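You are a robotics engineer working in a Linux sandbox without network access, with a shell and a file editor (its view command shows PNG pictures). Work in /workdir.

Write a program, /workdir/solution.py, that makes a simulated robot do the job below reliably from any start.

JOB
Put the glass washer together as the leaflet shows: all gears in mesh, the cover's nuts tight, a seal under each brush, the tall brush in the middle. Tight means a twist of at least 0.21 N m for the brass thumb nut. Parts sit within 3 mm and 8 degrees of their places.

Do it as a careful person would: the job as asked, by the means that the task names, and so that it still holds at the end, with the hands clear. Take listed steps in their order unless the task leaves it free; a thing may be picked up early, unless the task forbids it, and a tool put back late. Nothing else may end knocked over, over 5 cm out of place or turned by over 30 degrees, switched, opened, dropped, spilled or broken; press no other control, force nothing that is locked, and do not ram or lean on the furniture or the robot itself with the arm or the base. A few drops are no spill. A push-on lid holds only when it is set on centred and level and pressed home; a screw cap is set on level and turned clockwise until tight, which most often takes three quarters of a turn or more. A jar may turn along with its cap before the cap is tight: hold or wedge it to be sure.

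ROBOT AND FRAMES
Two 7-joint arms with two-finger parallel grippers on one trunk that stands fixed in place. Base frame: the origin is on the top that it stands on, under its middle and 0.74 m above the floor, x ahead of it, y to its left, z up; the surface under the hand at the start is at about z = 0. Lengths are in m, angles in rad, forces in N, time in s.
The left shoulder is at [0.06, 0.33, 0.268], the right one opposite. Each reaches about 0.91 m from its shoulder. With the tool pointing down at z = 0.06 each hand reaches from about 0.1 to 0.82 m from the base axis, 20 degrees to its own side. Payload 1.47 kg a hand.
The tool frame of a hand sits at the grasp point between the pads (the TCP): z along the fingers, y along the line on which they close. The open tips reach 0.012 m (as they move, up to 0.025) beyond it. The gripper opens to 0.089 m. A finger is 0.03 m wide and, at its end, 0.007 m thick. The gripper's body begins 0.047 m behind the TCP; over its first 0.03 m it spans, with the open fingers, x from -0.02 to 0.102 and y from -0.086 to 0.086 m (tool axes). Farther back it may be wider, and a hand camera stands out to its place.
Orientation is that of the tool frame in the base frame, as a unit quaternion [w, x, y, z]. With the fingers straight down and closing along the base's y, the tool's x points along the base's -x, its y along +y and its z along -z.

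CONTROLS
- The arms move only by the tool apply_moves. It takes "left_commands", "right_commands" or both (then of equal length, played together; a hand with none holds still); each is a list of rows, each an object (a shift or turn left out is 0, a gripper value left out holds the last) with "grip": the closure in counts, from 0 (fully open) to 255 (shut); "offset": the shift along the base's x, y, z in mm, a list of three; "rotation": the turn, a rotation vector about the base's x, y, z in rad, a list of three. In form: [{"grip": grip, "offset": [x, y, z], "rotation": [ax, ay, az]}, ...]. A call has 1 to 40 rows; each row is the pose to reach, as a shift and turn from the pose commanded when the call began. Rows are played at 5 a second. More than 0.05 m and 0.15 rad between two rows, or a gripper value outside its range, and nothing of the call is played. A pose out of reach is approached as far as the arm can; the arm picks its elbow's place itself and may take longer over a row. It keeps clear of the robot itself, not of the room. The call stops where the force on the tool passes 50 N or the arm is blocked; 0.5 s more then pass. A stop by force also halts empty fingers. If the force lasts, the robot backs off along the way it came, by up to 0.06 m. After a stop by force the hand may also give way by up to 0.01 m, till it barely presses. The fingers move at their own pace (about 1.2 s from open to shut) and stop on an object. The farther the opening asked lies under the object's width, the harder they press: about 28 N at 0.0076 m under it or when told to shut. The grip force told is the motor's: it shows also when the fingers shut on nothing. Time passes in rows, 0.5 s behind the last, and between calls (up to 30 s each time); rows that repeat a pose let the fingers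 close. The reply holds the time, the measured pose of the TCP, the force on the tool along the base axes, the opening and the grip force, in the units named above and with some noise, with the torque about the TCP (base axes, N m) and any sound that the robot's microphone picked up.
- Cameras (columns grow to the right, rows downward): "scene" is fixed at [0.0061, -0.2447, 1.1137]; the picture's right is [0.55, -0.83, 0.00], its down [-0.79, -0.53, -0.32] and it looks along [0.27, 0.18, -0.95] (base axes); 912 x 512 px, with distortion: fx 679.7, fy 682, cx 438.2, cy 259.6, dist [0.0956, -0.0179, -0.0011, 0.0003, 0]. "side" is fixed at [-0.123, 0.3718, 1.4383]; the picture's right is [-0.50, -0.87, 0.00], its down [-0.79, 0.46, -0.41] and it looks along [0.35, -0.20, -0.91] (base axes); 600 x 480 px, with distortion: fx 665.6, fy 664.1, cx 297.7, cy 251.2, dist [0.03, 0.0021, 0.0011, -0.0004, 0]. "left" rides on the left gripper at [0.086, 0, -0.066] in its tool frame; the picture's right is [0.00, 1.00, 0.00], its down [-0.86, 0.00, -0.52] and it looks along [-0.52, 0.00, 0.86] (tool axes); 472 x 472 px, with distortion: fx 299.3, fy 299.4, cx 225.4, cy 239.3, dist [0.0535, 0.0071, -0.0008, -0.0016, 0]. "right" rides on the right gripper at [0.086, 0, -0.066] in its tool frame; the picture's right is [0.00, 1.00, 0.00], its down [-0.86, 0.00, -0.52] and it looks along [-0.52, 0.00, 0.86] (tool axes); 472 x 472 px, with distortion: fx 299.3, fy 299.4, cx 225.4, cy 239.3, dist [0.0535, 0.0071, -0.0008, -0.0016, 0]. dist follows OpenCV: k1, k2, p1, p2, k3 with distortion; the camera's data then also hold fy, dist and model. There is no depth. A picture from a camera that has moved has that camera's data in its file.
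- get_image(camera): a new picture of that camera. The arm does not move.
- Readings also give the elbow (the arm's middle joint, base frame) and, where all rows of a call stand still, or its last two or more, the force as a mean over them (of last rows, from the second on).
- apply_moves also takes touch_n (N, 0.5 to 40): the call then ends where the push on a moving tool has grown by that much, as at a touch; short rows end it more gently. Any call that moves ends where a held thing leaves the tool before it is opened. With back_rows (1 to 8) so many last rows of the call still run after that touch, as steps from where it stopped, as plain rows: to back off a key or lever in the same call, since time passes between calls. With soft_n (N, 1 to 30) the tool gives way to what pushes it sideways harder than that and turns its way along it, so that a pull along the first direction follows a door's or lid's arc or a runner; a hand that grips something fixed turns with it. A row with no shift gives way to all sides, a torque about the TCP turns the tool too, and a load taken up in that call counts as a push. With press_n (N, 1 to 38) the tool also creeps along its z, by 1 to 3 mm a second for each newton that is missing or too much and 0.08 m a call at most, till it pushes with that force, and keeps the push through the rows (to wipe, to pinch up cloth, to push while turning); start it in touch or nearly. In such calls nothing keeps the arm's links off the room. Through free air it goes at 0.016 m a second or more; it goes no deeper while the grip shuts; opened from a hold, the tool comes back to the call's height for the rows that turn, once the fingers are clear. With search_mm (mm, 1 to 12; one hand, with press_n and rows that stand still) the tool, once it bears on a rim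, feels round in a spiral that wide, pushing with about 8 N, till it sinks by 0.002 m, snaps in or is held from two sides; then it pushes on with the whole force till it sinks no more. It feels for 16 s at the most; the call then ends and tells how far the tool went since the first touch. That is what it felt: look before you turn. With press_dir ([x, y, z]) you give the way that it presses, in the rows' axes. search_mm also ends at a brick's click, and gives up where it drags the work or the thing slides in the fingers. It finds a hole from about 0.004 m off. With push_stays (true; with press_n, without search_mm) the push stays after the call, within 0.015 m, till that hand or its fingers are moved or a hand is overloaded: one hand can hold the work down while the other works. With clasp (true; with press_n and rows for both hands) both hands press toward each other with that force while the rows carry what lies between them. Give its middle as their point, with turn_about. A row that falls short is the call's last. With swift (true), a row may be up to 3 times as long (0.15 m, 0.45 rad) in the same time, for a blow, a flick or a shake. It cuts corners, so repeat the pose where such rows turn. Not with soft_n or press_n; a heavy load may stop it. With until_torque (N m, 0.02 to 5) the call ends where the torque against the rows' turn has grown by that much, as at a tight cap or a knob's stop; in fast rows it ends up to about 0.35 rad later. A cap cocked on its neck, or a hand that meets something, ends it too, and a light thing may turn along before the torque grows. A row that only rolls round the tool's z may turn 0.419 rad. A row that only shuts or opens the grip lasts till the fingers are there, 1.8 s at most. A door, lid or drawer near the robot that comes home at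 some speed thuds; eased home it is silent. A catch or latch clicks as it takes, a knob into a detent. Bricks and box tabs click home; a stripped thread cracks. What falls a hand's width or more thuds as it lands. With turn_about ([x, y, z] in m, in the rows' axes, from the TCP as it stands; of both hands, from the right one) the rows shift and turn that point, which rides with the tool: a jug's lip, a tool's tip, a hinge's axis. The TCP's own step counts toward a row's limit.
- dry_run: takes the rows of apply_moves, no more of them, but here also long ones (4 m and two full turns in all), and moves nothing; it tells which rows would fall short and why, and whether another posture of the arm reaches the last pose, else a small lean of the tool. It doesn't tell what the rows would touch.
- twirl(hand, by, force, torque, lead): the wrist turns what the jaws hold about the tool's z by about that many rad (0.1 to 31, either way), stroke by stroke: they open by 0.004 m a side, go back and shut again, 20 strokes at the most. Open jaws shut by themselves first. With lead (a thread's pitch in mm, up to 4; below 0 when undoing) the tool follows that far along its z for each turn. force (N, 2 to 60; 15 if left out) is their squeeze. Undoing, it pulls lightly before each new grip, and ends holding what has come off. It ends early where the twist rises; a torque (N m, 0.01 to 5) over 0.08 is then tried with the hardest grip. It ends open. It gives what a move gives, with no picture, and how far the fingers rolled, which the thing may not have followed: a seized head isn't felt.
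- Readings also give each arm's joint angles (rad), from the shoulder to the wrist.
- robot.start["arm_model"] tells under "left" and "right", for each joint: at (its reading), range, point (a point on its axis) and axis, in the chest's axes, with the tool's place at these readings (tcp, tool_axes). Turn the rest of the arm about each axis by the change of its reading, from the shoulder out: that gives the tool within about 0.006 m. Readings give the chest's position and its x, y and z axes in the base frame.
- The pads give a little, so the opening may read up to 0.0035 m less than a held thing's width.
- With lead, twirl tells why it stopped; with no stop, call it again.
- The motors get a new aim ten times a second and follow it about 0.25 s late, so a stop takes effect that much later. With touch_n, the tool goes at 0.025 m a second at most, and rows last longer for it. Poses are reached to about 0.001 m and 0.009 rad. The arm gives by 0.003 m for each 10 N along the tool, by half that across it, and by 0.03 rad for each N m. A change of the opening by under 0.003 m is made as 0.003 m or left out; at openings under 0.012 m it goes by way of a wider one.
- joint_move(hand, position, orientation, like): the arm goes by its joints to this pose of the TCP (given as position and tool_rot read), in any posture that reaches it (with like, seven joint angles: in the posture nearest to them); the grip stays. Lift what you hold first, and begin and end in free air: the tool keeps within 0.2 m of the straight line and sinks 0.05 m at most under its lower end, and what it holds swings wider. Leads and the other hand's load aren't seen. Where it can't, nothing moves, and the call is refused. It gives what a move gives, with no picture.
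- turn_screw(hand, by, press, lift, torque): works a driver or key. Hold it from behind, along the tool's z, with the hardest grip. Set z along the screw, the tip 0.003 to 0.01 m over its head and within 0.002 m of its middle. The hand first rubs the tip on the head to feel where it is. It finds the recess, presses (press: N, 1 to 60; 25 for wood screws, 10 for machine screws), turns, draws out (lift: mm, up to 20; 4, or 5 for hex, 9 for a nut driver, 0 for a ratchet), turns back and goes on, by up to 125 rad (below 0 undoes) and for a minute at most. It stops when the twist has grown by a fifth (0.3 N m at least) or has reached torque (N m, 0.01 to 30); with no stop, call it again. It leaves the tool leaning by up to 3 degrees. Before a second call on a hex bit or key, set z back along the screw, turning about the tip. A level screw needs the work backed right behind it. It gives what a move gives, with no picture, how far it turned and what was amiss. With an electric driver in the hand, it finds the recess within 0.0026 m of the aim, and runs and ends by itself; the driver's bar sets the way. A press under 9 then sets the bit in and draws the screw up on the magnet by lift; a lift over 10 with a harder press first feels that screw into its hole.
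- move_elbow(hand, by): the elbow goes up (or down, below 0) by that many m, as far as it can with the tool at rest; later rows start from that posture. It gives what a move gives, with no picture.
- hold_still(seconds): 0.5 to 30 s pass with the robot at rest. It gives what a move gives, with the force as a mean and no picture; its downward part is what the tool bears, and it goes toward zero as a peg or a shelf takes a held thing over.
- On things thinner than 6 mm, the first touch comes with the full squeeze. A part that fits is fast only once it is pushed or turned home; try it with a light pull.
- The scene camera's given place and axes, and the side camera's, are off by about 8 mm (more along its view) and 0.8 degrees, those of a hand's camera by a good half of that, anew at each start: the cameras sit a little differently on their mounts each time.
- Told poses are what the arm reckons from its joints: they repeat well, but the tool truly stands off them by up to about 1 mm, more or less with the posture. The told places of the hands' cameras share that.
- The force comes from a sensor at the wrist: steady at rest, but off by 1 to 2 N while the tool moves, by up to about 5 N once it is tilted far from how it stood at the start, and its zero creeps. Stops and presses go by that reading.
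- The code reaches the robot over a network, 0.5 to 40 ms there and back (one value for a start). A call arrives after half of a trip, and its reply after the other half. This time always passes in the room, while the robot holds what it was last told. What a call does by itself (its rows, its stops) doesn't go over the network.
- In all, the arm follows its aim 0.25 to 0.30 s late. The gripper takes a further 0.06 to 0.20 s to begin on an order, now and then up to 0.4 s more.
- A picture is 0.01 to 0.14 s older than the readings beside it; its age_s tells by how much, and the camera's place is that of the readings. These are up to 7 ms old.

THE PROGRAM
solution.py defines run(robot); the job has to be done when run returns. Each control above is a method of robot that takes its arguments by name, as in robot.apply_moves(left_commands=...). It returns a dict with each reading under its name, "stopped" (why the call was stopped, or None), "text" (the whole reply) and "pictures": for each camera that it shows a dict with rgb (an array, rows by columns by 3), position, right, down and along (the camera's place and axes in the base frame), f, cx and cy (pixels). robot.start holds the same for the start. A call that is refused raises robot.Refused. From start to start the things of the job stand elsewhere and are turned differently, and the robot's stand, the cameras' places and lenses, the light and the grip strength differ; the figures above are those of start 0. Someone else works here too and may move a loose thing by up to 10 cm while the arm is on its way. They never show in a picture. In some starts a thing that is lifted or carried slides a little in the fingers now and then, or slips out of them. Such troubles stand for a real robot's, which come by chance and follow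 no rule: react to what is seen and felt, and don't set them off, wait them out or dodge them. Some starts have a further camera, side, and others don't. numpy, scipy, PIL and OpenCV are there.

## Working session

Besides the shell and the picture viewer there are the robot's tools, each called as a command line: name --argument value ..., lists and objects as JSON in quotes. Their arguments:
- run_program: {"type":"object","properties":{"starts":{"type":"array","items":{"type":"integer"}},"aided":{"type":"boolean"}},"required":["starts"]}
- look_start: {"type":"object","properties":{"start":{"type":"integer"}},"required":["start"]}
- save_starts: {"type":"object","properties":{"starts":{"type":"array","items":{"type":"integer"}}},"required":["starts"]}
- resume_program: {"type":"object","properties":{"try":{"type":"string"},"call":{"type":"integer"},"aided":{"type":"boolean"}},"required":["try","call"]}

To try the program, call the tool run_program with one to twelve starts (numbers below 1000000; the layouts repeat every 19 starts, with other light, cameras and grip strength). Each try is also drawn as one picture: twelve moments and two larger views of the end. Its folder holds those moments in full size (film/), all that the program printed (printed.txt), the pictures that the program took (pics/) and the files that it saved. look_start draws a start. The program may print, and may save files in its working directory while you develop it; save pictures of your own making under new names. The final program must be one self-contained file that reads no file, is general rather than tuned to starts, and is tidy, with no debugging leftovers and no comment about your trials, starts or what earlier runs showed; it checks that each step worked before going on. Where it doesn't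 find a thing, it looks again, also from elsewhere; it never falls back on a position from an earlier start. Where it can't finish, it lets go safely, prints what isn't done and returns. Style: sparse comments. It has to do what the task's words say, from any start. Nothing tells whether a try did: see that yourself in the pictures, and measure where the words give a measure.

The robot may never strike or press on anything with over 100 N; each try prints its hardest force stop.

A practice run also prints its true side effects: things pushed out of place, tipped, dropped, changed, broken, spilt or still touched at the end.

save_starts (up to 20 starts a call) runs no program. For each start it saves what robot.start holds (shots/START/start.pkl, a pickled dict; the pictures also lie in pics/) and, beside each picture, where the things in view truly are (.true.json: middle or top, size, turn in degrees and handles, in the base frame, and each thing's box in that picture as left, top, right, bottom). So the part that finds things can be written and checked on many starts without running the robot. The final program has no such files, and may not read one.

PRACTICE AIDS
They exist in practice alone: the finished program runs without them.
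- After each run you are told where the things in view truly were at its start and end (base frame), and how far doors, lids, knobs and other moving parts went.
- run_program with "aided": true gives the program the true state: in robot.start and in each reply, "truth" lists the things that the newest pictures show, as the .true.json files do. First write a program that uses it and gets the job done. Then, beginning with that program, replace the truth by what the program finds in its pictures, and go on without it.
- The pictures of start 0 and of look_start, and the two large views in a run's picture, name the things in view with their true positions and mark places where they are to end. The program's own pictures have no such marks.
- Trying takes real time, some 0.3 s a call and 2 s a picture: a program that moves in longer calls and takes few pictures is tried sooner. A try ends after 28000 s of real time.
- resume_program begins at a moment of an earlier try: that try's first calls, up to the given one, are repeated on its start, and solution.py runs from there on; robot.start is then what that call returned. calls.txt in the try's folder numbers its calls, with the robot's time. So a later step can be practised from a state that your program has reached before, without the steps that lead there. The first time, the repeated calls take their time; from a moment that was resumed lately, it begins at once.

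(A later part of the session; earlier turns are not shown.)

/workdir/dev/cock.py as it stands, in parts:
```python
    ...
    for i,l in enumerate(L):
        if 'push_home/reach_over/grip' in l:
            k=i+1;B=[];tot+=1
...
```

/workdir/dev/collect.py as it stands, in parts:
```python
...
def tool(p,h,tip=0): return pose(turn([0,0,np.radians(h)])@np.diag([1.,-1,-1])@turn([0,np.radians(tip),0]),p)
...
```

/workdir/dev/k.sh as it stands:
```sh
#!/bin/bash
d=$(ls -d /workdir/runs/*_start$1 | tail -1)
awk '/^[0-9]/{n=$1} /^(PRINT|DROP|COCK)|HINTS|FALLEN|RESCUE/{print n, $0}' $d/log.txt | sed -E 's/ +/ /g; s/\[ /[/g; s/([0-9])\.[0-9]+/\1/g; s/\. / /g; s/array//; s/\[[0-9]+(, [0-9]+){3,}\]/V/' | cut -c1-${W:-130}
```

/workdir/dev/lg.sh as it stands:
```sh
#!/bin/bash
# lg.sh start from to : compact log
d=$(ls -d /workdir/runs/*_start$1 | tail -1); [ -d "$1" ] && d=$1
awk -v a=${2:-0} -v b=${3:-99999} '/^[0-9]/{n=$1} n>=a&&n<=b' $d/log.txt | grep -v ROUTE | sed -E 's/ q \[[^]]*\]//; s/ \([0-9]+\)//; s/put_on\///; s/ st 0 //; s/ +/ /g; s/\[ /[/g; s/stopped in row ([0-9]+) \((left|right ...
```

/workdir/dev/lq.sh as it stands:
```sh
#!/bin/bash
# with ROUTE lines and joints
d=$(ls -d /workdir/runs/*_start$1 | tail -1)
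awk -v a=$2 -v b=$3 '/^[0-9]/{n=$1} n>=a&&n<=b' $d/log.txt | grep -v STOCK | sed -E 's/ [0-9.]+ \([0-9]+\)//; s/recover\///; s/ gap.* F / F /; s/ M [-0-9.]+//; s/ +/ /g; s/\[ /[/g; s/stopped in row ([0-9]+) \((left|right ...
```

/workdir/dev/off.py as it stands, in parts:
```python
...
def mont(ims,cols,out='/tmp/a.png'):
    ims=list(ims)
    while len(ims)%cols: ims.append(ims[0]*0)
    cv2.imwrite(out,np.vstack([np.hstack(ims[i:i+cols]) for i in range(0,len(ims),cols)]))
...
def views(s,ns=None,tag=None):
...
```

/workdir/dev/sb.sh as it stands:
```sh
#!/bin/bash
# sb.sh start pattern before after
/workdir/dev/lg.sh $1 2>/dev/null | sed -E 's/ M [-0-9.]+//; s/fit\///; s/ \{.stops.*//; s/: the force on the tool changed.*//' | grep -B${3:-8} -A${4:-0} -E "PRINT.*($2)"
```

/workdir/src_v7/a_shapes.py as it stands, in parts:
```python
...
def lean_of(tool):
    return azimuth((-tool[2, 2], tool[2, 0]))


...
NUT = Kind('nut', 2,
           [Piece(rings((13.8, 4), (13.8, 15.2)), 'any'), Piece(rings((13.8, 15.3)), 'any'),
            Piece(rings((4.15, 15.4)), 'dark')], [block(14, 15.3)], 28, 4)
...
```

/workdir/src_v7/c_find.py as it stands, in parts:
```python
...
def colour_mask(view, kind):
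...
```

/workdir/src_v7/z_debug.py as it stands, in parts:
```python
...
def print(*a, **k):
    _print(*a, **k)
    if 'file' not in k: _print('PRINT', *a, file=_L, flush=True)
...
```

View /workdir/runs/027_start132/film.png

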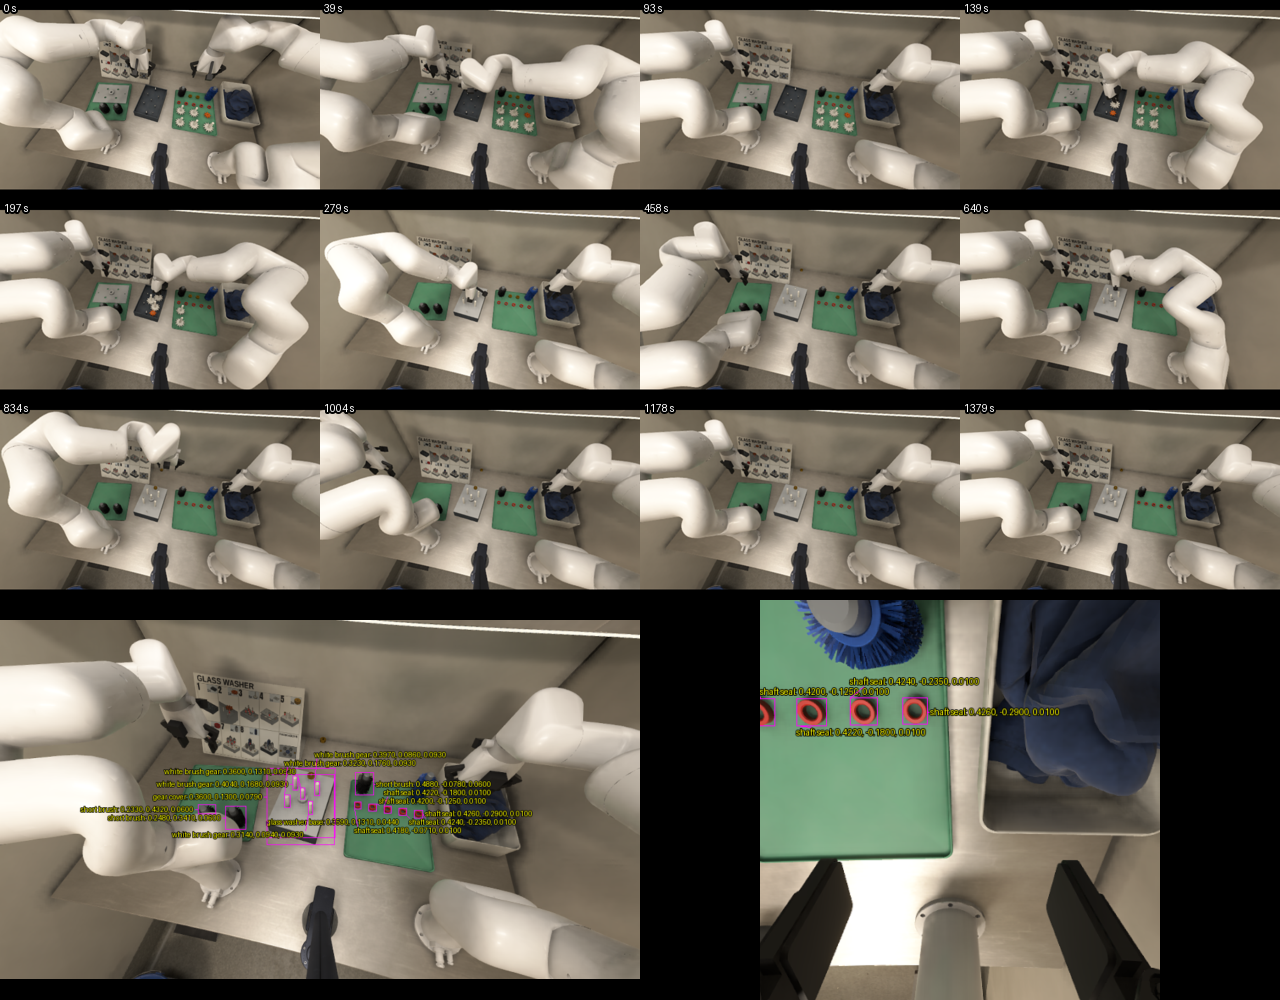

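```bash
cd /workdir/dev; ./py <<'E'
V=views(132,range(203,267));print([(n,v.tool[:3,3].round().astype(int).tolist()) for n,v in V.items()])
ims=[]
for n,v in V.items():
    if v.tool[0,3]>350 and -100<v.tool[1,3]<330 and lean_of(v.tool)>20:
        im=v.rgb[:,:,::-1].astype(np.uint8).copy();m=colour_mask(v,NUT);e=cv2.morphologyEx(m.astype(np.uint8),cv2.MORPH_GRADIENT,np.ones((2,2)))>0;im[e]=(255,0,255);im=im[::-1,::-1].copy();cv2.putText(im,str(n),(4,16),0,.55,(0,255,255),2);ims.append(im)
mont(ims[:6],3)
E
```

```text
[(204, [379, 131, 285]), (207, [470, 53, 300]), (212, [470, -130, 300]), (216, [360, 53, 300]), (220, [360, -130, 300]), (224, [470, 236, 300]), (227, [360, 236, 300]), (230, [290, 54, 275]), (234, [470, -313, 300]), (237, [290, -130, 275]), (240, [360, -314, 300]), (244, [290, 237, 275]), (247, [470, 418, 300]), (251, [290, -314, 275]), (255, [360, 420, 300]), (258, [291, 419, 275]), (261, [470, 603, 300]), (264, [360, 602, 300])]
```

View /tmp/a.png

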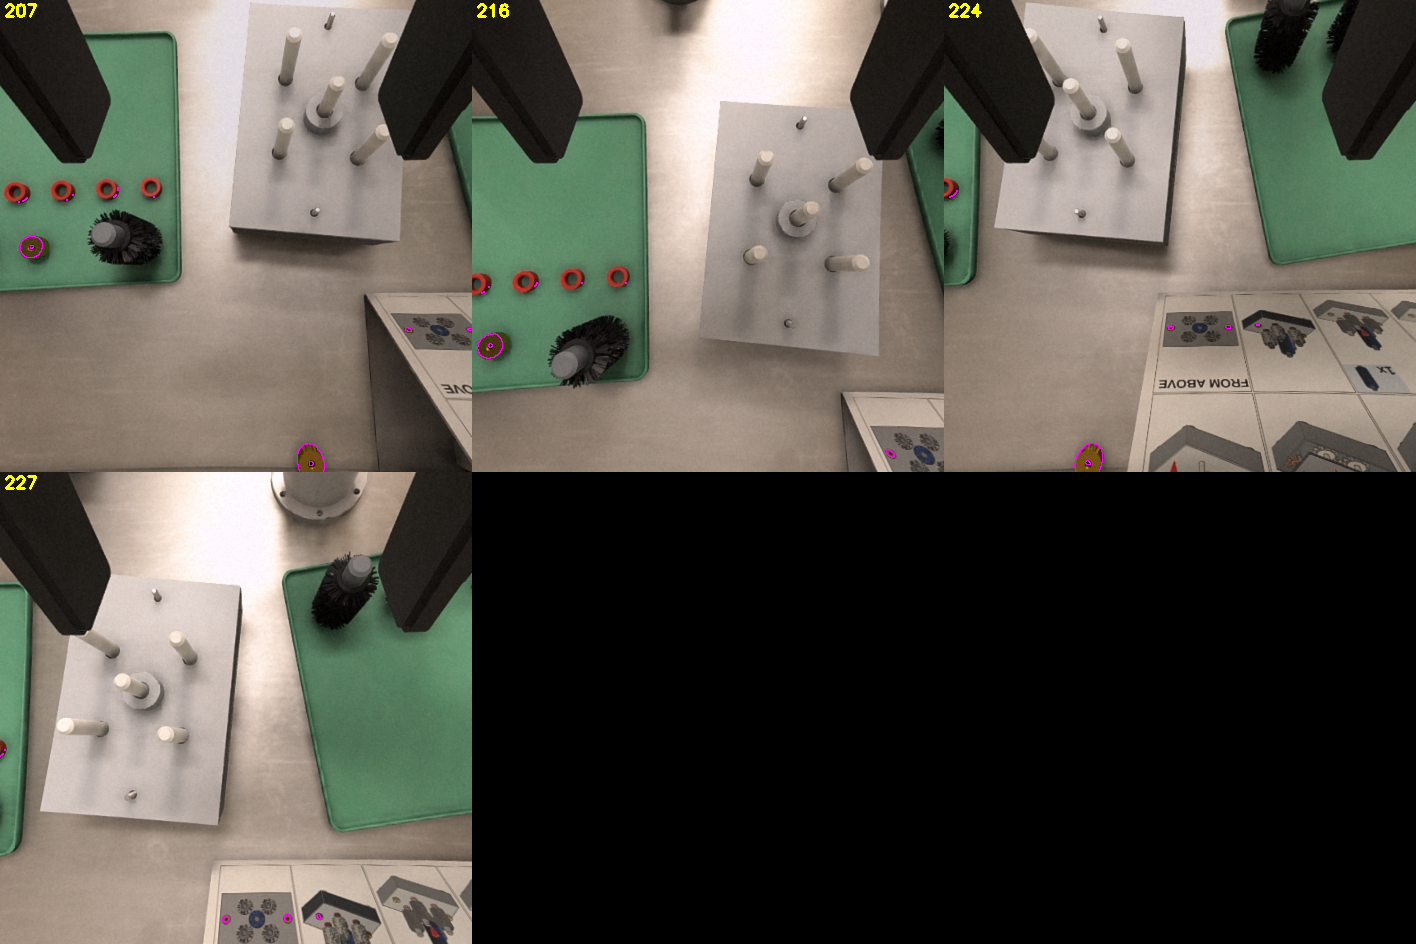

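```bash
cd /workdir/dev; ./sb.sh 133 'go home' 42 0 | sed -E 's/^([0-9]+) [0-9.]+/\1/; s/push_home\///; s/ g [0-9.]+//' | cut -c1-130
```

```text
473 r fetch/take/lift/grip [396.4 -181.7 32.3] h-180.0/-0.1 gap 21.6 F [0.5 -0.1 0.8] 
474 r fetch/take/lift/rise [396.6 -181.5 102.3] h-179.9/-0.1 gap 21.6 F [0.4 -0.4 -0.1] 
475 r insert/travel [396.4 -181.7 150. ] h-179.9/-0.1 gap 21.6 F [0.6 -0.1 0. ] 
476 r insert/travel [326.9 90.8 192.8] h53.1/-0.2 gap 21.6 F [0.5 -0.3 0.4] 
477 r insert [327. 90.7 192.6] h53.1/-0.2 gap 21.6 F [0.5 -0.2 0.1] 
 HELD 478 seal [0.01 -0.04 -0.25] [-0. 1. -0.] share 0.84
 MEASURE 478 cover slack 1.5 [281.23 54.04 68. ] moved [-0.08 -1.24] -0.13 share 0.94
 MEASURE 478 shaft slack 2 [326.47 89.9 0. ] moved [-0.42 -0.86] 0.00 share 0.78
479 r insert/settle [326.8 90.1 169.1] h53.1/-0.2 gap 21.6 F [0.6 -0.4 0. ] 
480 r insert/lower [326.5 90.3 159.5] h53.1/-0.1 gap 23.0 F [0.3 -0.6 1.7] 
481 r grip [326.8 90.4 158.4] h53.1/-0.1 gap 32.8 F [0.9 -0.1 0. ] 
482 r rise [326.6 89.9 177.6] h53.2/-0.1 gap 32.8 F [0.3 -0.1 -0.1] 
483 r reach_over/settle [326.6 89.8 173.2] h53.1/-0.2 gap 32.4 F [0.7 -0.4 0.3] 
484 r reach_over/grip [326.6 89.8 173.2] h53.1/-0.2 gap 7.2 F [0.5 -0.6 0.1] 
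485 r bear_down [326.3 90. 170.1] h53.1/-0.2 gap 7.2 F [0.4 -0.4 0.2] 
486 r bear_down [326.5 90.3 168.1] h53.1/-0.1 gap 7.2 F [0.4 -0.3 2.5] 
487 r bear_down [326.5 90.6 167.2] h53.1/-0.1 gap 7.2 F [0.1 -1.1 5.5] 
488 r bear_down [326.7 90.4 166.4] h53.2/-0.1 gap 7.2 F [-1.2 -1.7 9.2] 
489 r bear_down [326.6 90.5 165.4] h53.1/0.2 gap 7.2 F [-0.6 -3.1 11.8] 
490 r bear_down [326.8 90.5 164.2] h53.1/0.2 gap 7.2 F [-1.9 -4.6 15.6] 
491 r bear_down [326.6 90.4 163.6] h53.1/0.4 gap 7.2 F [-1.1 -4.3 17.9] 
492 r bear_down [326.5 90.2 160.8] h53.2/0.5 gap 7.2 F [-0.5 -1.6 16.5] 
493 r push_home [326.2 89.4 172.9] h53.2/-0.1 gap 7.2 F [0.2 -0.5 -0.1] 
494 r grip [326.2 89.5 172.9] h52.7/-0.1 gap 16.6 F [0.7 -0.1 -0.2] 
495 r bear_down [326.2 89.6 163. ] h52.7/-0.2 gap 16.6 F [0.7 -0.3 -0.1] 
496 r bear_down [327.2 91. 160.7] h52.7/0.1 gap 16.6 F [-3.6 -5.3 13.9] 
497 r bear_down [326.7 91. 156.7] h52.6/0.3 gap 16.9 F [-2.7 -5.8 19.4] 
498 r bear_down [326.7 90.8 148.8] h52.7/0.5 gap 16.6 F [-1. -2.2 16.6] 
499 r bear_down [326.9 90.5 141.1] h52.6/0.6 gap 16.6 F [0.1 -1.9 15.7] 
500 r bear_down [326.8 90.6 132.8] h52.6/0.7 gap 16.6 F [0.7 0.2 14.5] 
501 r bear_down [326.6 90.7 123.5] h52.6/0.6 gap 16.6 F [0.6 -0.6 14.7] 
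502 r bear_down [326.9 90.6 116.2] h52.6/0.7 gap 16.6 F [0. -1.5 15.5] 
503 r bear_down [327. 90.6 109.2] h52.7/0.8 gap 16.6 F [-0.6 -0.7 16.5] 
504 r bear_down [327. 90.6 109.2] h52.7/0.8 gap 16.9 F [-2.1 -3.8 21.7] 
505 r bear_down [326.8 90.7 109.2] h52.7/0.9 gap 16.9 F [-1.9 -4.7 25.2] 
506 r bear_down [326.8 90.6 109.2] h52.7/1.0 gap 16.9 F [-2.6 -5. 28.4] 
507 r bear_down [326.8 90.5 109.1] h52.7/1.3 gap 17.3 F [-2. -3.7 30.7] 
508 r bear_down [326.7 90.4 109.1] h52.7/1.5 gap 17.3 F [-0.8 -2.7 32.9] 
509 r bear_down [326.7 90.4 109.1] h52.7/1.6 gap 17.3 F [-2.1 -4.9 36.6] 
510 r rise [326.7 90.4 109.1] h52.7/1.6 gap 17.6 F [-3.3 -6.6 40.6] 
511 r push_home [323.8 85.6 128.4] h52.6/-0.1 gap 16.6 F [0.5 -0.6 -0.3]STOP4: the held thing left the tool; the commanded pose is
512 r push_home [326.6 90. 173.7] h52.7/-0.1 gap 16.6 F [0.7 -0.5 -0.2] 
PRINT Setback: the seal does not go home
```

```bash
cd /workdir/dev; ./k.sh 135; ./k.sh 133; ./lg.sh 135 2>/dev/null | sed -E 's/^([0-9]+) [0-9.]+/\1/; s/fit\///; s/tighten\///; s/: the force on the tool changed.*//; s/stopped in row/STOP/' | grep -B44 -A2 'PRINT.*tight' | cut -c1-140
```

```text
337 PRINT Setback: the nut does not get tight
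419 PRINT Setback: the seal does not go home
549 PRINT Setback: the seal does not go home
762 PRINT sim 1029 s, real 2692 s, cpu 56 s
512 PRINT Setback: the seal does not go home
680 PRINT sim 969 s, real 2503 s, cpu 51 s
294 r screw_down/grip [376. 24.1 108.2] h164.8/-0.1 gap 27.2 g 27.8 F [-1. -2.6 -0.9] M 0.03 
295 r screw_down/roll [376.4 24. 107.7] h-95.7/-0.2 gap 27.2 g 28.0 F [0.4 -3.5 -1.6] M 0.02 
296 r screw_down/grip [376.1 24.8 108.1] h-95.3/-0.2 gap 36.5 g 0.1 F [-0.4 -0.3 -1. ] M 0.00 
297 r screw_down/roll [376. 25.3 108.2] h164.9/-0.2 gap 36.5 g 0.1 F [-0.5 -0.2 -0.8] M 0.00 
298 r screw_down/grip [375.6 24.3 107.5] h164.9/-0.1 gap 27.2 g 28.2 F [-1.5 -3. -0.7] M 0.01 
299 r screw_down/roll [376.5 24.2 106.8] h-95.3/-0.2 gap 25.9 g 28.1 F [0.4 -0.2 -0.8] M -0.03 
300 r screw_down/grip [376.5 24.7 107.2] h-95.3/-0.2 gap 36.5 g 0.0 F [-0.6 -0.2 -1. ] M 0.00 
301 r screw_down/roll [375.7 25.2 106.9] h164.9/-0.1 gap 36.5 g 0.0 F [-0.5 -0.3 -0.8] M -0.01 
302 r screw_down/grip [375.8 24.3 107. ] h164.5/-0.0 gap 27.2 g 28.3 F [-1.9 -2.4 -0.7] M 0.01 
303 r screw_down/roll [376.6 24.8 106.4] h-95.4/0.2 gap 25.9 g 27.7 F [0.3 -0.7 -1.2] M 0.02 
304 r screw_down/grip [376.5 24.8 106.3] h-95.4/0.2 gap 36.5 g 0.0 F [-0.6 0. -1.3] M -0.01 
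305 r screw_down/roll [376.6 24.5 106.9] h164.8/0.0 gap 36.5 g 0.1 F [0. -0.5 -0.6] M -0.01 
306 r screw_down/grip [376.5 24.2 106.7] h164.9/0.1 gap 27.2 g 27.5 F [-0.4 -1.2 -0.5] M 0.02 
307 r screw_down/roll [376.5 25. 105.8] h-95.5/-0.1 gap 25.9 g 28.0 F [0.8 -1.1 -0.8] M 0.00 
308 r screw_down/grip [376.5 25. 105.7] h-95.5/-0.1 gap 36.5 g 0.0 F [-0.3 -0.4 -1.2] M -0.01 
309 r screw_down/roll [376.1 24.7 105.8] h164.8/-0.2 gap 36.5 g 0.1 F [-0.1 -0.5 -0.7] M 0.00 
310 r screw_down/grip [375.9 24.3 105.7] h164.8/-0.2 gap 27.2 g 27.9 F [-1.3 -2.7 0. ] M 0.02 
311 r screw_down/roll [376.4 24.5 104.9] h-95.3/-0.2 gap 25.9 g 27.8 F [0.5 -1. -0.6] M 0.03 
312 r screw_down/grip [376.4 24.5 104.9] h-95.3/-0.2 gap 36.5 g 0.0 F [-0.2 -0.5 -0.9] M -0.01 
313 r screw_down/roll [376.1 24.8 105.3] h165.1/-0.1 gap 36.5 g 0.1 F [-0.5 -0.7 -0.9] M -0.01 
314 r screw_down/grip [375.8 24.4 105.4] h164.5/-0.1 gap 27.2 g 28.2 F [-1. -2.7 -1. ] M 0.01 
315 r screw_down/roll [376.5 23.7 104.4] h-95.7/0.2 gap 27.2 g 28.3 F [-0.4 -3.9 0.3] M 0.02 
316 r screw_down/grip [376.6 25.3 104.3] h-95.2/0.2 gap 36.5 g 0.1 F [-0.4 -0.8 -0.8] M 0.00 
317 r screw_down/roll [375.8 24.9 104.7] h164.8/-0.1 gap 36.5 g 0.1 F [-0.6 -0.7 -0.6] M 0.00 
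318 r screw_down/grip [376. 24.3 104.3] h164.8/-0.0 gap 27.5 g 27.5 F [-0.9 -2.2 -0.4] M 0.01 
319 r screw_down/roll [376.1 24.5 104.3] h146.4/0.1 gap 27.5 g 28.2 F [-1.6 -1.2 -0.4] M -0.07STOP3: the torque grew by the amount asked; th
320 r screw_down/roll [376.1 24.6 104.3] h143.4/0.1 gap 27.5 g 28.3 F [-0.7 -0.7 -0.7] M 0.06 
321 r screw_down/roll [376. 24.7 104.3] h140.7/0.1 gap 27.5 g 28.1 F [-0.2 -0.3 -0.7] M 0.05 
322 r screw_down/roll [376. 24.8 104.3] h137.2/0.1 gap 27.2 g 28.1 F [-0.5 0. -0.7] M 0.00 
323 r screw_down/roll [376.1 24.7 104.3] h134.5/0.3 gap 26.9 g 28.1 F [-0.2 -0.3 -0.8] M -0.05 
324 r screw_down/roll [376.3 24.6 104.3] h131.0/0.2 gap 26.4 g 28.1 F [-0.1 -0.6 -1. ] M -0.11 
325 r screw_down/roll [376.2 24.8 104.3] h128.8/0.3 gap 25.9 g 28.1 F [-0.1 0. -0.9] M 0.11 
326 r screw_down/roll [376.1 24.8 104.6] h125.8/0.2 gap 25.9 g 28.1 F [-0.2 -0.2 -0.9] M 0.12 
327 r screw_down/roll [376.1 25. 104.6] h122.6/0.1 gap 25.9 g 27.9 F [0. -0.5 -0.6] M 0.22 
328 r screw_down/roll [376.1 25. 104.6] h119.9/0.2 gap 25.9 g 27.1 F [-0.1 -0.9 -0.4] M 0.25 
329 r screw_down/roll [376.2 25.1 104.6] h116.9/0.2 gap 25.9 g 27.8 F [0.1 -0.3 -1.1] M 0.25 
330 r screw_down/roll [376.2 25. 104.6] h115.0/0.3 gap 25.9 g 27.9 F [-0.1 0.3 -0.8] M -0.23STOP1: the torque grew by the amount asked; the 
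331 r grip [376.2 25. 104.5] h115.5/0.3 gap 36.5 g 0.0 F [-0.4 0. -0.9] M -0.01 
332 r rise [376. 25.3 129.8] h115.5/0.3 gap 36.5 g 0.0 F [-0.6 -0.6 -1.1] M 0.00 
333 r feel_nut/reach_over/settle [376.2 25.4 130.8] h115.5/0.3 gap 36.5 g 0.1 F [-0.5 -0.5 -0.7] M -0.01 
334 r feel_nut/reach_over/settle [376.9 24.7 131.1] h115.5/0.3 gap 36.5 g 0.0 F [-0.2 -0.4 -0.9] M -0.01 
335 r feel_nut/reach_over/grip [376. 24.1 130.8] h115.5/-0.2 gap 16.3 g 0.0 F [-0.7 -0.6 -0.8] M -0.01 
336 r feel_nut/lower [376.3 24.4 115.9] h115.5/-0.2 gap 16.0 g 0.1 F [0. -0.4 -0.5] M -0.01STOP5
337 r feel_nut/rise [376.4 24.6 120. ] h115.5/-0.2 gap 16.3 g 0.0 F [-0.2 -0.2 -1. ] M 0.00 
PRINT Setback: the nut does not get tight
338 r recover/let_go/rise [375.9 23.8 209.7] h115.5/-0.2 gap 16.3 g 0.0 F [-0.3 -0.4 -0.9] M -0.01 
339 r recover/track_washer/overview/use/park/travel [390.5 -329.4 229.7] h0.1/0.1 gap 16.3 g 0.1 F [-0.4 -0.2 -0.9] M 0.00 
```

```bash
cd /workdir/dev; cat > c.sh <<'E'
#!/bin/bash
# c.sh START from to : very compact log
d=$(ls -d /workdir/runs/*_start$1 | tail -1)
awk -v a=$2 -v b=$3 '/^[0-9]/{n=$1} n>=a&&n<=b' $d/log.txt | grep -v 'STOCK\|ROUTE\|PLAN' | sed -E 's/ [0-9.]+ \([0-9]+\)//; s/ q \[[^]]*\] st 0//; s/ q \[[^]]*\]//; s/ +/ /g; s/\[ /[/g; s/stopped (in row ([0-9]+) )?\((left|right) hand\): the (.{10}).*/STOP\2 \4/; s/ [a-z_\/]*\/([a-z_]+\/[a-z_]+) / \1 /; s/ gap / /' | cut -c1-${W:-150}
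E
chmod +x c.sh; ./c.sh 135 225 236 | grep feel_nut/lower;  ./c.sh 135 236 290 | grep 'feel_nut/lower\|STOP' ; ./c.sh 135 343 365; ./c.sh 135 412 419; ./c.sh 135 420 470 | grep 'push_home/rise';  ./c.sh 135 500 620 | grep 'push_home/rise'; for d in ../runs/027*; do grep 'push_home/rise' $d/log.txt | sed -E 's/.*rise \[ *[-0-9.]+ +[-0-9.]+ +([-0-9.]+).*/\1/' | tr '\n' ' '; echo -n ' | '; grep 'feel_nut/lower' $d/log.txt | sed -E 's/.*lower \[ *[-0-9.]+ +[-0-9.]+ +([-0-9.]+).*/\1/' | tr '\n' ' '; echo; done
```

```text
249 r screw_down/roll [171.2 7.6 103.9] h19.7/-0.2 25.9 g 27.7 F [-0.7 -1.6 -1. ] M -0.30 STOP9 torque gre
256 r feel_nut/lower [171.3 7.6 115.7] h17.7/0.1 16.3 g 0.1 F [-0.9 -0.8 -0.1] M 0.00 STOP5 force on t
274 r insert/lower [376.6 24.8 116.1] h34.7/-0.4 25.9 g 27.8 F [-1.1 -0.8 -1.1] M 0.00 STOP6 force on t
276 r insert/lower [375.6 23.2 107.7] h34.6/-0.2 25.9 g 28.1 F [-0.6 -0.3 -0.5] M 0.00 STOP3 force on t
281 r feel_nut/lower [376.9 24.6 121.8] h34.6/-0.2 16.0 g 0.1 F [-1. -0.5 -0.2] M -0.02 STOP4 force on t
344 l overview/travel [359.5 93.9 300.4] h-0.0/25.1 88.8 g 0.0 F [-1.1 0.4 -0.5] M -0.03 
345 l survey/overview [359.3 93.7 300.3] h0.1/25.2 88.8 g 0.0 F [-1.1 0. -0.6] M -0.01 
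347 l reach_over/travel [375.3 23.7 148.7] h-45.2/-0.1 88.8 g 0.1 F [-0.8 0. -0.2] M -0.01 
348 l reach_over/travel [376.1 23.3 131.2] h-45.1/0.0 88.8 g 0.0 F [-0.4 -0.2 0.2] M 0.00 
349 l reach_over/grip [375.8 23.3 130.9] h-45.0/0.0 16.0 g 0.0 F [-0.4 -0.3 0.2] M -0.01 
350 l feel_nut/lower [375.8 23.5 114.6] h-45.0/0.0 16.0 g 0.0 F [-0.7 -0.1 1.2] M -0.01 STOP5 force on t
351 l feel_nut/rise [376.1 23.3 118.5] h-45.0/0.0 16.0 g 0.1 F [-0.4 -0.2 0.1] M -0.01 
352 l tighten/grip [376.1 23.3 118.4] h-45.0/0.0 36.0 g 0.0 F [-0.3 -0.3 0.2] M -0.01 
353 l tighten/lower [375.7 23.6 103.4] h-45.0/0.0 36.0 g 0.0 F [-0.4 -0.1 0.2] M -0.01 
354 l screw_down/roll [375.2 22.8 103.1] h85.2/-0.1 36.0 g 0.0 F [-0.3 -0.2 0.3] M -0.01 
355 l screw_down/grip [375.4 22.7 103.1] h85.2/-0.1 27.5 g 28.0 F [0.5 -0.1 0.1] M 0.06 
356 l screw_down/roll [375. 22.3 103. ] h61.0/-0.1 25.9 g 27.9 F [-1. -1.2 0.7] M -0.13 STOP3 torque gre
357 l screw_down/roll [375.3 22.8 103. ] h58.6/-0.2 25.9 g 27.8 F [-1.6 -1. 0.6] M 0.25 
358 l screw_down/roll [375.4 23. 102.9] h57.4/-0.3 25.9 g 28.3 F [-0.5 -0.4 0.4] M 0.03 STOP1 torque gre
359 l tighten/grip [375.3 22.9 102.8] h57.6/-0.3 36.5 g 0.1 F [-0.4 -0.3 0.2] M -0.01 
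360 l tighten/rise [375.3 23.1 128.4] h57.6/-0.3 36.5 g 0.1 F [-0.5 -0.3 0.1] M -0.01 
361 l reach_over/settle [375.2 23.3 131.4] h57.6/-0.3 36.5 g 0.1 F [-0.3 -0.1 0.3] M -0.01 
362 l reach_over/grip [375.2 23.3 131.4] h57.6/-0.3 16.3 g 0.1 F [-0.2 -0.3 0.3] M -0.01 
363 l feel_nut/lower [375.2 23.2 114.8] h57.6/-0.2 16.0 g 0.1 F [-1. 0.4 1.6] M 0.00 STOP5 force on t
364 l feel_nut/rise [374.9 23.3 119.1] h57.6/-0.3 16.3 g 0.0 F [-0.4 -0.2 0.2] M -0.01 
365 l tighten/rise [375.1 23.2 134.8] h57.6/-0.3 16.3 g 0.0 F [-0.6 -0.1 0.3] M -0.02 
412 r push_home/bear_down [312. 61. 109.6] h44.8/0.8 17.3 g 0.9 F [-2.3 -1.7 20. ] M -0.01 
413 r push_home/bear_down [312. 61.1 109.6] h44.8/0.7 17.3 g 1.6 F [-3. -4.7 24.8] M -0.01 
414 r push_home/bear_down [312. 60.9 109.6] h44.8/0.9 17.3 g 2.2 F [-4.1 -4.9 29.9] M -0.03 
415 r push_home/bear_down [312. 60.8 109.5] h44.8/1.2 17.6 g 2.9 F [-2.3 -3.2 31.7] M -0.01 
416 r push_home/bear_down [311.9 60.7 109.5] h44.8/1.4 17.6 g 3.3 F [-2.6 -4. 36.5] M -0.01 
417 r push_home/rise [311.9 60.7 109.5] h44.8/1.4 17.9 g 3.7 F [-4. -5.8 40.7] M -0.02 
418 r fit/push_home [309.7 57. 133.4] h44.9/-0.1 16.3 g 0.0 F [-0.1 -0.6 -1. ] M -0.01 STOP4 held thing
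419 r fit/push_home [311. 59.8 172.5] h44.8/-0.1 16.3 g 0.2 F [0.1 -0.5 -1.3] M -0.01 
PRINT Setback: the seal does not go home
449 l push_home/rise [311.5 59. 108.5] h-84.9/0.2 16.8 g 0.5 F [-3.3 3.8 19.6] M -0.01 
504 r push_home/rise [273.7 15.7 125. ] h64.8/1.6 17.9 g 4.3 F [-4. -7.3 43.6] M -0.01 
547 r push_home/rise [228.8 52. 109.1] h79.8/1.5 18.4 g 4.5 F [-3.7 -8.2 42.9] M -0.01 
574 l push_home/rise [228.6 50.7 108.4] h-35.0/0.0 16.0 g 0.1 F [-3.2 3.6 11.1] M 0.02 
172.8 107.3 123.4 107.3 107.4 107.4  | 119.7 113.9 119.9 113.8 
107.9 123.8 107.7 107.8 172.8 107.8  | 120.1 114.1 120.2 114.2 
108.2 124.3 108.2 108. 108.5  | 120.6 114.4 120.6 114.6 
107.9 124.1 108. 107.9 108.  | 120.3 114.3 120.4 114.3 
107.8 123.9 108. 107.7 108.1  | 120.1 114.4 120.3 114.1 
107.5 123.3 107.5 107.5 107.5  | 119.8 113.8 119.6 113.5 
107.7 123.8 107.7 107.9 107.8  | 119.9 113.9 120.2 113.9 
108. 123.8 107.7 107.7 107.8  | 120.2 114. 120.2 114. 
 | 120.6 114.7 
108.8 124.9 108.6 109.1 107.8 109.  | 121.4 115.6 121.6 115.1 
108.2 124.5 108.1 108.1 108.  | 120.4 114.4 120.2 114.5 
172.7 109.5 108.5 172.9 125. 109.1 108.4 109. 109.  | 121.7 115.7 121.8 115.9 114.6 114.8 
```

```bash
cd /workdir/dev; ./k.sh 127; ./k.sh 125; n=$(./k.sh 127 | head -1 | cut -d' ' -f1); ./c.sh 127 $((n-24)) $n;  for k in 1 2; do n=$(./k.sh 125 | sed -n ${k}p | cut -d' ' -f1); ./c.sh 125 $((n-5)) $n; done
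```

```text
219 PRINT Setback: the nut does not go on
660 PRINT sim 1051 s, real 2541 s, cpu 57 s
258 PRINT Setback: the fingers missed the nut
461 PRINT Setback: the hand met something at the seal
651 PRINT sim 992 s, real 2378 s, cpu 56 s
195 r insert/travel [149.4 100. 247.9] h103.4/-0.4 26.0 g 27.7 F [0.2 0.2 -0.4] M 0.02 
196 r insert/travel [149.8 99. 245.4] h103.4/-0.4 26.0 g 27.8 F [-0.1 0.1 -0.1] M 0.02 {'right hand out of reach, approached as far as the arm can': '
197 r put_on/insert [149.7 99. 245.5] h103.4/-0.4 26.0 g 28.1 F [0. 0.3 -0.2] M 0.02 
 HELD 198 nut [-0.01 0.04 3.08] [-0. -4. -0.] share 0.91
 MEASURE 198 cover slack 1.5 [247.57 124.64 68. ] moved [0.1 -1.03] 0.31 share 0.95
199 r insert/settle [149.8 99. 245.5] h103.4/-0.4 26.0 g 27.8 F [0.2 0.2 -0.2] M 0.02 {'right hand out of reach, approached as far as the arm can': 'r
200 r insert/settle [149.8 99. 245.5] h103.4/-0.4 26.0 g 28.7 F [0.2 0.1 0. ] M 0.02 
201 r insert/settle [149.7 99. 245.5] h103.4/-0.4 26.0 g 27.4 F [0. 0.2 -0.1] M 0.02 
202 r insert/lower [149.7 99. 245.5] h103.4/-0.4 26.0 g 28.1 F [0. 0.1 0. ] M 0.02 {'right hand out of reach, approached as far as the arm can': 'row 
203 r insert/feel_for_hole [149.7 99. 245.5] h103.4/-0.4 26.0 g 27.9 F [0. 0.3 -0.1] M 0.02 {'right hand out of reach, approached as far as the arm ca
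204 r insert/lower [149.8 99. 245.5] h103.4/-0.4 26.0 g 28.3 F [0.1 0.3 -0.1] M 0.02 {'right hand out of reach, approached as far as the arm can': 'ro
205 r insert/rise [149.8 99. 245.5] h103.4/-0.4 26.0 g 28.6 F [0.1 0.2 -0.2] M 0.02 {'right hand out of reach, approached as far as the arm can': 'row
206 r put_on/insert [149.7 99. 245.5] h103.4/-0.4 26.0 g 27.7 F [0. 0.3 -0.4] M 0.02 
 HELD 207 nut [-0.03 0.02 -0.02] [-0. -3. -0.] share 0.91
 MEASURE 207 cover slack 1.5 [247.57 124.64 68. ] moved [0.11 -1.04] 0.31 share 0.95
208 r insert/settle [147.1 100.9 366.3] h104.3/-0.3 26.0 g 27.9 F [-0.3 0.2 -0.6] M 0.01 
209 r insert/lower [147.7 101.2 343.1] h104.3/-0.3 26.0 g 27.9 F [0.1 0.3 -0.1] M 0.03 
210 r insert/feel_for_hole [146.9 101.2 264. ] h104.3/-0.3 26.0 g 28.5 F [0. 0. -0.4] M 0.02 
211 r insert/lower [147.6 100.8 250.4] h104.3/-0.3 26.0 g 27.8 F [0.2 0.3 -0.5] M 0.02 {'right hand out of reach, approached as far as the arm can': '
212 r insert/rise [147.5 100.8 250.5] h104.3/-0.3 26.0 g 28.3 F [0.2 0.3 -0.4] M 0.02 {'right hand out of reach, approached as far as the arm can': 'r
213 r put_on/insert [147.5 100.8 250.5] h104.3/-0.3 26.0 g 28.0 F [0. 0.3 -0.5] M 0.02 
 HELD 214 nut [-0.03 0.01 -0.01] [-0. -3. 0.] share 0.91
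 MEASURE 214 cover slack 1.5 [247.51 124.69 68. ] moved [0.05 -0.98] 0.29 share 0.96
215 r insert/settle [148.2 100. 377.2] h104.4/0.3 26.0 g 28.4 F [-0.2 0.2 -0.5] M 0.02 
216 r insert/lower [148. 99.9 354.2] h104.3/0.4 26.0 g 27.7 F [-0.2 0.4 0. ] M 0.03 
217 r insert/feel_for_hole [148.2 100.1 274. ] h104.3/0.3 26.0 g 27.9 F [0.2 0. -0.3] M 0.01 
218 r insert/lower [148.5 100.2 244.3] h104.4/0.3 26.0 g 27.5 F [0. 0.1 -0.3] M 0.01 {'right hand out of reach, approached as far as the arm can': 'ro
219 r insert/rise [148.6 100.2 244.4] h104.3/0.3 26.0 g 27.3 F [-0.1 0.1 -0.3] M 0.01 {'right hand out of reach, approached as far as the arm can': 'r
PRINT Setback: the nut does not go on
253 r take/travel [463.8 -249.8 75.3] h-60.1/0.1 37.2 g 0.0 F [-0.1 0.3 -0.3] M 0.02 
254 r fetch/take [463.8 -249.8 75.5] h-60.1/0.1 37.2 g 0.0 F [0. 0.3 -0.3] M 0.01 
 MEASURE 255 nut slack 6 [463.25 -249.72 5. ] moved [-0.49 -0.02] -0.00 share 0.94
 MEASURE 255 nut slack 18 [463.24 -249.72 5. ] moved [-0.5 -0.02] -0.00 share 0.94
256 r take/settle [463. -249.6 70.1] h-60.1/0.1 37.2 g 0.0 F [0. 0.4 -0.1] M 0.01 
257 r take/lower [462.8 -249.5 33.9] h-60.1/0.1 37.2 g 0.2 F [-0.4 0.5 0. ] M 0.02 
258 r lift/grip [462.8 -249.5 33.9] h-60.1/0.1 0.0 g 21.1 F [-0.2 0.5 0.1] M 0.02 
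PRINT Setback: the fingers missed the nut
456 r take/travel [392. -169.2 168.9] h179.9/-0.1 16.9 g 0.0 F [-0.2 0.2 0.1] M 0.01 
457 r take/travel [391.7 -169.5 69.7] h179.9/-0.1 34.1 g 0.1 F [-0.1 0.4 0.2] M 0.01 
458 r fetch/take [391.7 -169.5 70. ] h179.9/-0.1 34.1 g 0.2 F [0.1 0.6 0.2] M 0.02 
 MEASURE 459 seal slack 6 [391.79 -170.12 5. ] moved [-0.09 -0.68] -0.00 share 0.79
 MEASURE 459 seal slack 18 [391.8 -170.11 5. ] moved [-0.08 -0.67] -0.00 share 0.80
460 r take/settle [391.8 -170.3 64.9] h179.9/-0.1 34.1 g 0.0 F [-0.2 0.2 0.3] M 0.01 
461 r take/lower [391.8 -170.2 34.8] h179.9/-0.2 34.1 g 0.1 F [-0.3 0.7 0.2] M 0.00 STOP7 force on t
PRINT Setback: the hand met something at the seal
```

```bash
cd /workdir/dev; grep -E '^(196|199|203|205) ' ../runs/027_start127/log.txt | sed -E 's/.* q /q /' | cut -c1-420; ./lq.sh 127 186 195 | cut -c1-170; ./lq.sh 127 220 262 | grep -v 'survey\|settle\|MEAS' | cut -c1-170; grep -l 'out of reach' ../runs/02[1247]*/log.txt | while read f; do echo $f $(grep -c 'out of reach' $f) $(grep 'out of reach' $f | head -1 | sed -E 's/gap.*out of reach, approached as far as the arm can//; s/ +/ /g' | cut -c1-250); done
```

```text
q [-0.41  0.39  1.92  2.1  -0.39  1.22 -0.12] st 0  {'right hand out of reach, approached as far as the arm can': 'row 1 (row 1: the arm would meet the other arm; short by 0.024 m and 0.0 rad)'}
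q [-0.41  0.39  1.92  2.1  -0.39  1.22 -0.12] st 0  {'right hand out of reach, approached as far as the arm can': 'row 1 (row 1: the arm would meet the other arm; short by 0.009 m and 0.0 rad)'}
q [-0.41  0.39  1.92  2.1  -0.39  1.22 -0.12] st 0  {'right hand out of reach, approached as far as the arm can': "row 1, 2 (row 1: the arm would meet the robot's body; short by 0.0 m and 0.0 rad)"}
q [-0.41  0.39  1.92  2.1  -0.39  1.22 -0.12] st 0  {'right hand out of reach, approached as far as the arm can': 'row 1 (row 1: the arm would meet the other arm; short by 0.01 m and 0.0 rad)'}
186 r fit/put_on/fetch/take [406.2 -151.3 75.3] h-59.7/-0.4 F [-0.3 0.5 0.2] q [0.42 0.01 0.05 2.52 0.01 0.6 1.51] st 0 
 MEASURE 187 nut slack 6 [406. -150.97 5. ] moved [-0.46 0.73] -0.00 share 0.95
 MEASURE 187 nut slack 18 [406. -150.97 5. ] moved [-0.46 0.73] -0.00 share 0.95
188 r fit/put_on/fetch/take/settle [406.5 -151.3 69.9] h-59.7/-0.4 F [-0.2 0.1 0.2] q [0.42 0.03 0.05 2.53 0.01 0.59 1.51] st 0 
189 r fit/put_on/fetch/take/lower [406. -150.8 33.9] h-59.7/-0.4 F [-0.1 0.5 0.3] q [0.42 0.13 0.05 2.54 -0.01 0.47 1.52] st 0 
190 r fit/put_on/fetch/take/lift/grip [406. -150.8 33.9] h-59.7/-0.4 F [-0.2 0.3 0.4] q [0.42 0.13 0.05 2.54 -0.01 0.47 1.52] st 0 
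191 r fit/put_on/fetch/take/lift/rise [405.3 -150.9 104. ] h-59.7/-0.3 F [-0.1 0. -0.5] q [0.42 -0.06 0.06 2.51 0.01 0.7 1.51] st 0 
 ROUTE hazard 5.3 stops 2
192 r fit/put_on/insert/travel [405.6 -150.7 250.3] h-59.7/-0.4 F [-0.2 0.5 -0.1] q [0.41 -0.28 0.06 2.27 0.02 1.16 1.5 ] st 0 
193 r fit/put_on/insert/travel [305.1 -13.2 167.8] h23.8/-7.0 F [-0.3 -0.3 -0.1] q [0.15 0.03 0.83 2.17 -0.15 1.19 0.66] st 0 
194 r fit/put_on/insert/travel [226.8 50.6 173.1] h64.9/-11.1 F [0.1 -0.1 0. ] q [-0.16 0.18 1.39 2.13 -0.24 1.2 0.24] st 0 
195 r fit/put_on/insert/travel [149.4 100. 247.9] h103.4/-0.4 F [0.2 0.2 -0.4] q [-0.4 0.38 1.92 2.09 -0.39 1.22 -0.13] st 0 
220 r let_go/set_down/travel [147.5 99.4 559.6] h104.5/0.5 F [-0.3 -0.1 -0.5] q [1.03 0.49 1.1 0.41 -0.65 2.38 -0.25] st 12 {'right hand out of reach, approached as far a
221 r let_go/set_down/travel [219.4 -129.4 328.8] h42.6/0.1 F [-0.3 0.2 -0.4] q [0.52 -0.8 0.24 2.38 0.17 1.54 -0.06] st 0 
222 r let_go/set_down/travel [219.5 -129.4 73.2] h42.7/0.1 F [0. 0.4 -0.1] q [0.56 -0.48 0.42 2.97 0.32 0.64 -0.07] st 0 
223 r let_go/set_down/lower [219.8 -129.4 36.1] h42.7/0.1 F [-0.5 0.4 0.7] q [0.54 -0.3 0.45 2.99 0.31 0.43 -0.05] st 0 STOP15: the force on the tool changed by as much a
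224 r let_go/grip [219.8 -129.4 36. ] h42.7/0.1 F [-0.2 0. 0.3] q [0.54 -0.3 0.45 2.99 0.31 0.43 -0.05] st 0 
225 r let_go/rise [219.2 -129.9 146.4] h42.7/0.2 F [-0.1 0.1 0.2] q [0.57 -0.72 0.35 2.87 0.27 0.98 -0.07] st 0 
 ROUTE hazard 5.2 stops 2
226 r track_washer/overview/use/park/travel [390.3 -330.1 229.5] h-0.2/0.2 F [-0.1 0.6 0.4] q [0.01 -0.48 -0.01 2.49 -0.01 1.13 0.01] st 0 
 ROUTE hazard 6.3 stops 2
227 l track_washer/overview/travel [267.1 125.5 285. ] h-0.1/10.0 F [0. 0.2 0.2] q [0.85 -0.76 0.02 2.54 -0.12 1.25 0.9 ] st 0 
228 l track_washer/overview/travel [267.2 125.5 285. ] h-0.1/10.0 F [0. 0.4 0. ] q [0.85 -0.76 0.02 2.54 -0.12 1.25 0.9 ] st 0 
229 l track_washer/overview [267.2 125.5 285. ] h-0.1/10.0 F [0. 0.4 0.1] q [0.85 -0.76 0.02 2.54 -0.12 1.25 0.9 ] st 0 
 ROUTE hazard 6.7 stops 2
 PLAN right nut [408.85 -207.61 5. ] 10.8 0
 PLAN right nut [219.63 -129.53 1.02] 4.0 0
 ROUTE hazard 6.2 stops 2
234 l fit/put_on/fetch/take/use/park/travel [389.7 466.2 230.2] h0.1/0.2 F [0. 0.3 0. ] q [-0.39 -0.38 -0. 2.42 -0. 1.11 -0.39] st 0 
 ROUTE hazard 5.0 stops 2
235 r fit/put_on/fetch/take/travel [219.5 -128.8 129.3] h42.6/0.2 F [-0.2 0. 0.3] q [0.57 -0.68 0.36 2.9 0.28 0.91 -0.06] st 0 
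236 r fit/put_on/fetch/take/travel [219.7 -129.6 71.2] h42.5/0.1 F [0. 0.1 0.5] q [0.57 -0.47 0.41 2.97 0.32 0.63 -0.06] st 0 
237 r fit/put_on/fetch/take [219.6 -129.7 71.1] h42.5/0.1 F [-0.1 0.1 0.3] q [0.57 -0.47 0.41 2.97 0.32 0.63 -0.06] st 0 
240 r fit/put_on/fetch/take/lower [219.1 -130.4 30. ] h42.5/0.1 F [0. 0. 0.5] q [0.54 -0.27 0.45 3. 0.31 0.4 -0.05] st 0 
241 r fit/put_on/fetch/take/lift/grip [219.3 -130.5 30.3] h42.5/0.1 F [1. -0.8 1.5] q [0.54 -0.27 0.45 3. 0.3 0.4 -0.04] st 0 
242 r fit/put_on/fetch/take/lift/rise [218.3 -130.4 100.5] h42.5/0.2 F [0. 0. -0.2] q [0.58 -0.6 0.38 2.95 0.3 0.78 -0.06] st 0 
 ROUTE hazard 8.5 stops 3
243 r fit/put_on/insert/travel [218.4 -130.3 190. ] h42.5/0.1 F [0.1 0. -0.4] q [0.56 -0.79 0.31 2.78 0.24 1.15 -0.06] st 0 
244 r fit/put_on/insert/travel [228. -64.7 200.1] h73.5/-18.1 F [-0.3 -0.1 -0.1] q [1.13 -0.26 0.04 2.37 -0.23 1.33 0.01] st 0 
245 r fit/put_on/insert/travel [204.8 4.3 143.6] h90.2/-19.7 F [-0.1 -0.3 0. ] q [0.34 -0.01 0.96 2.29 -0.24 1.17 -0.12] st 0 
246 r fit/put_on/insert/travel [174.3 50.3 142.9] h97.5/-12.9 F [0. 0. 0.] q [-0.03 0.09 1.39 2.25 -0.23 1.08 -0.2 ] st 0 
247 r fit/put_on/insert/travel [149.8 97.3 185.1] h103.7/-1.1 F [-0.2 0.6 -0.7] q [0.09 -0.16 1.24 2.22 0.16 0.99 -0.56] st 29 {'right hand out of reach, approached as fa
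248 r fit/put_on/insert/travel [149.8 96.9 139.9] h103.5/-0.9 F [0.1 0.2 -0.1] q [0.04 0.07 1.33 2.29 -0.11 0.85 -0.36] st 0 
249 r fit/put_on/insert [150.1 96.7 140.1] h103.5/-0.9 F [0.1 0.2 -0.2] q [0.04 0.07 1.33 2.29 -0.11 0.85 -0.36] st 0 
 HELD 250 nut [-0. 0.07 -1.93] [0. -2. -0.] share 0.89
253 r fit/put_on/insert/lower [147.3 102.1 112.9] h103.5/-1.0 F [-0.3 0. 1.3] q [0.19 0.22 1.2 2.29 -0.3 0.81 -0.2 ] st 0 STOP5: the force on the tool changed by as much 
254 r fit/put_on/insert/feel_for_hole [148.4 97.1 104.1] h103.3/-0.9 F [0.7 0.8 1. ] q [0.2 0.22 1.18 2.32 -0.32 0.77 -0.19] st 0 STOP2: it sank and bears again, or is he
255 r fit/put_on/insert/lower [148.4 97.1 104.1] h103.2/-0.9 F [0.6 0.1 1. ] q [0.2 0.22 1.18 2.32 -0.32 0.77 -0.19] st 0 STOP2: the force on the tool changed by as much 
256 r fit/put_on/grip [148.3 97.1 104.1] h103.2/-0.9 F [0.2 0. 0.2] q [0.2 0.22 1.18 2.32 -0.32 0.77 -0.19] st 0 
257 r fit/put_on/rise [148.2 97.4 125.4] h103.2/-0.8 F [-0.2 0.4 0.1] q [0.12 0.14 1.26 2.31 -0.2 0.81 -0.28] st 0 
259 r fit/tighten/feel_nut/reach_over/grip [147.3 100.7 131.5] h103.3/0.0 F [0.1 0.1 0.2] q [0.1 0.12 1.29 2.3 -0.16 0.82 -0.31] st 0 
260 r fit/tighten/feel_nut/lower [148.6 100.1 120.3] h103.3/-0.1 F [0.2 -0.4 1.6] q [0.14 0.17 1.24 2.31 -0.23 0.79 -0.27] st 0 STOP5: the force on the tool changed by as
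261 r fit/tighten/feel_nut/rise [147.5 100.8 123.8] h103.3/0.0 F [-0.7 -0.2 -0.3] q [0.13 0.16 1.25 2.3 -0.21 0.8 -0.28] st 0 
262 r fit/tighten/grip [148. 100.6 124.5] h103.3/0.0 F [-0.2 0.2 0.3] q [0.13 0.15 1.26 2.3 -0.2 0.8 -0.28] st 0 
../runs/021_start70/log.txt 2 188 288.9 (544) r fit/put_on/insert/travel [148.2 100. 214.5] h99.2/0.2 ': 'row 2 (row 2: the arm would meet the other arm; short by 0.035 m and 0.0 rad)'}
../runs/027_start127/log.txt 12 196 317.4 (571) r fit/put_on/insert/travel [149.8 99. 245.4] h103.4/-0.4 ': 'row 1 (row 1: the arm would meet the other arm; short by 0.024 m and 0.0 rad)'}
```

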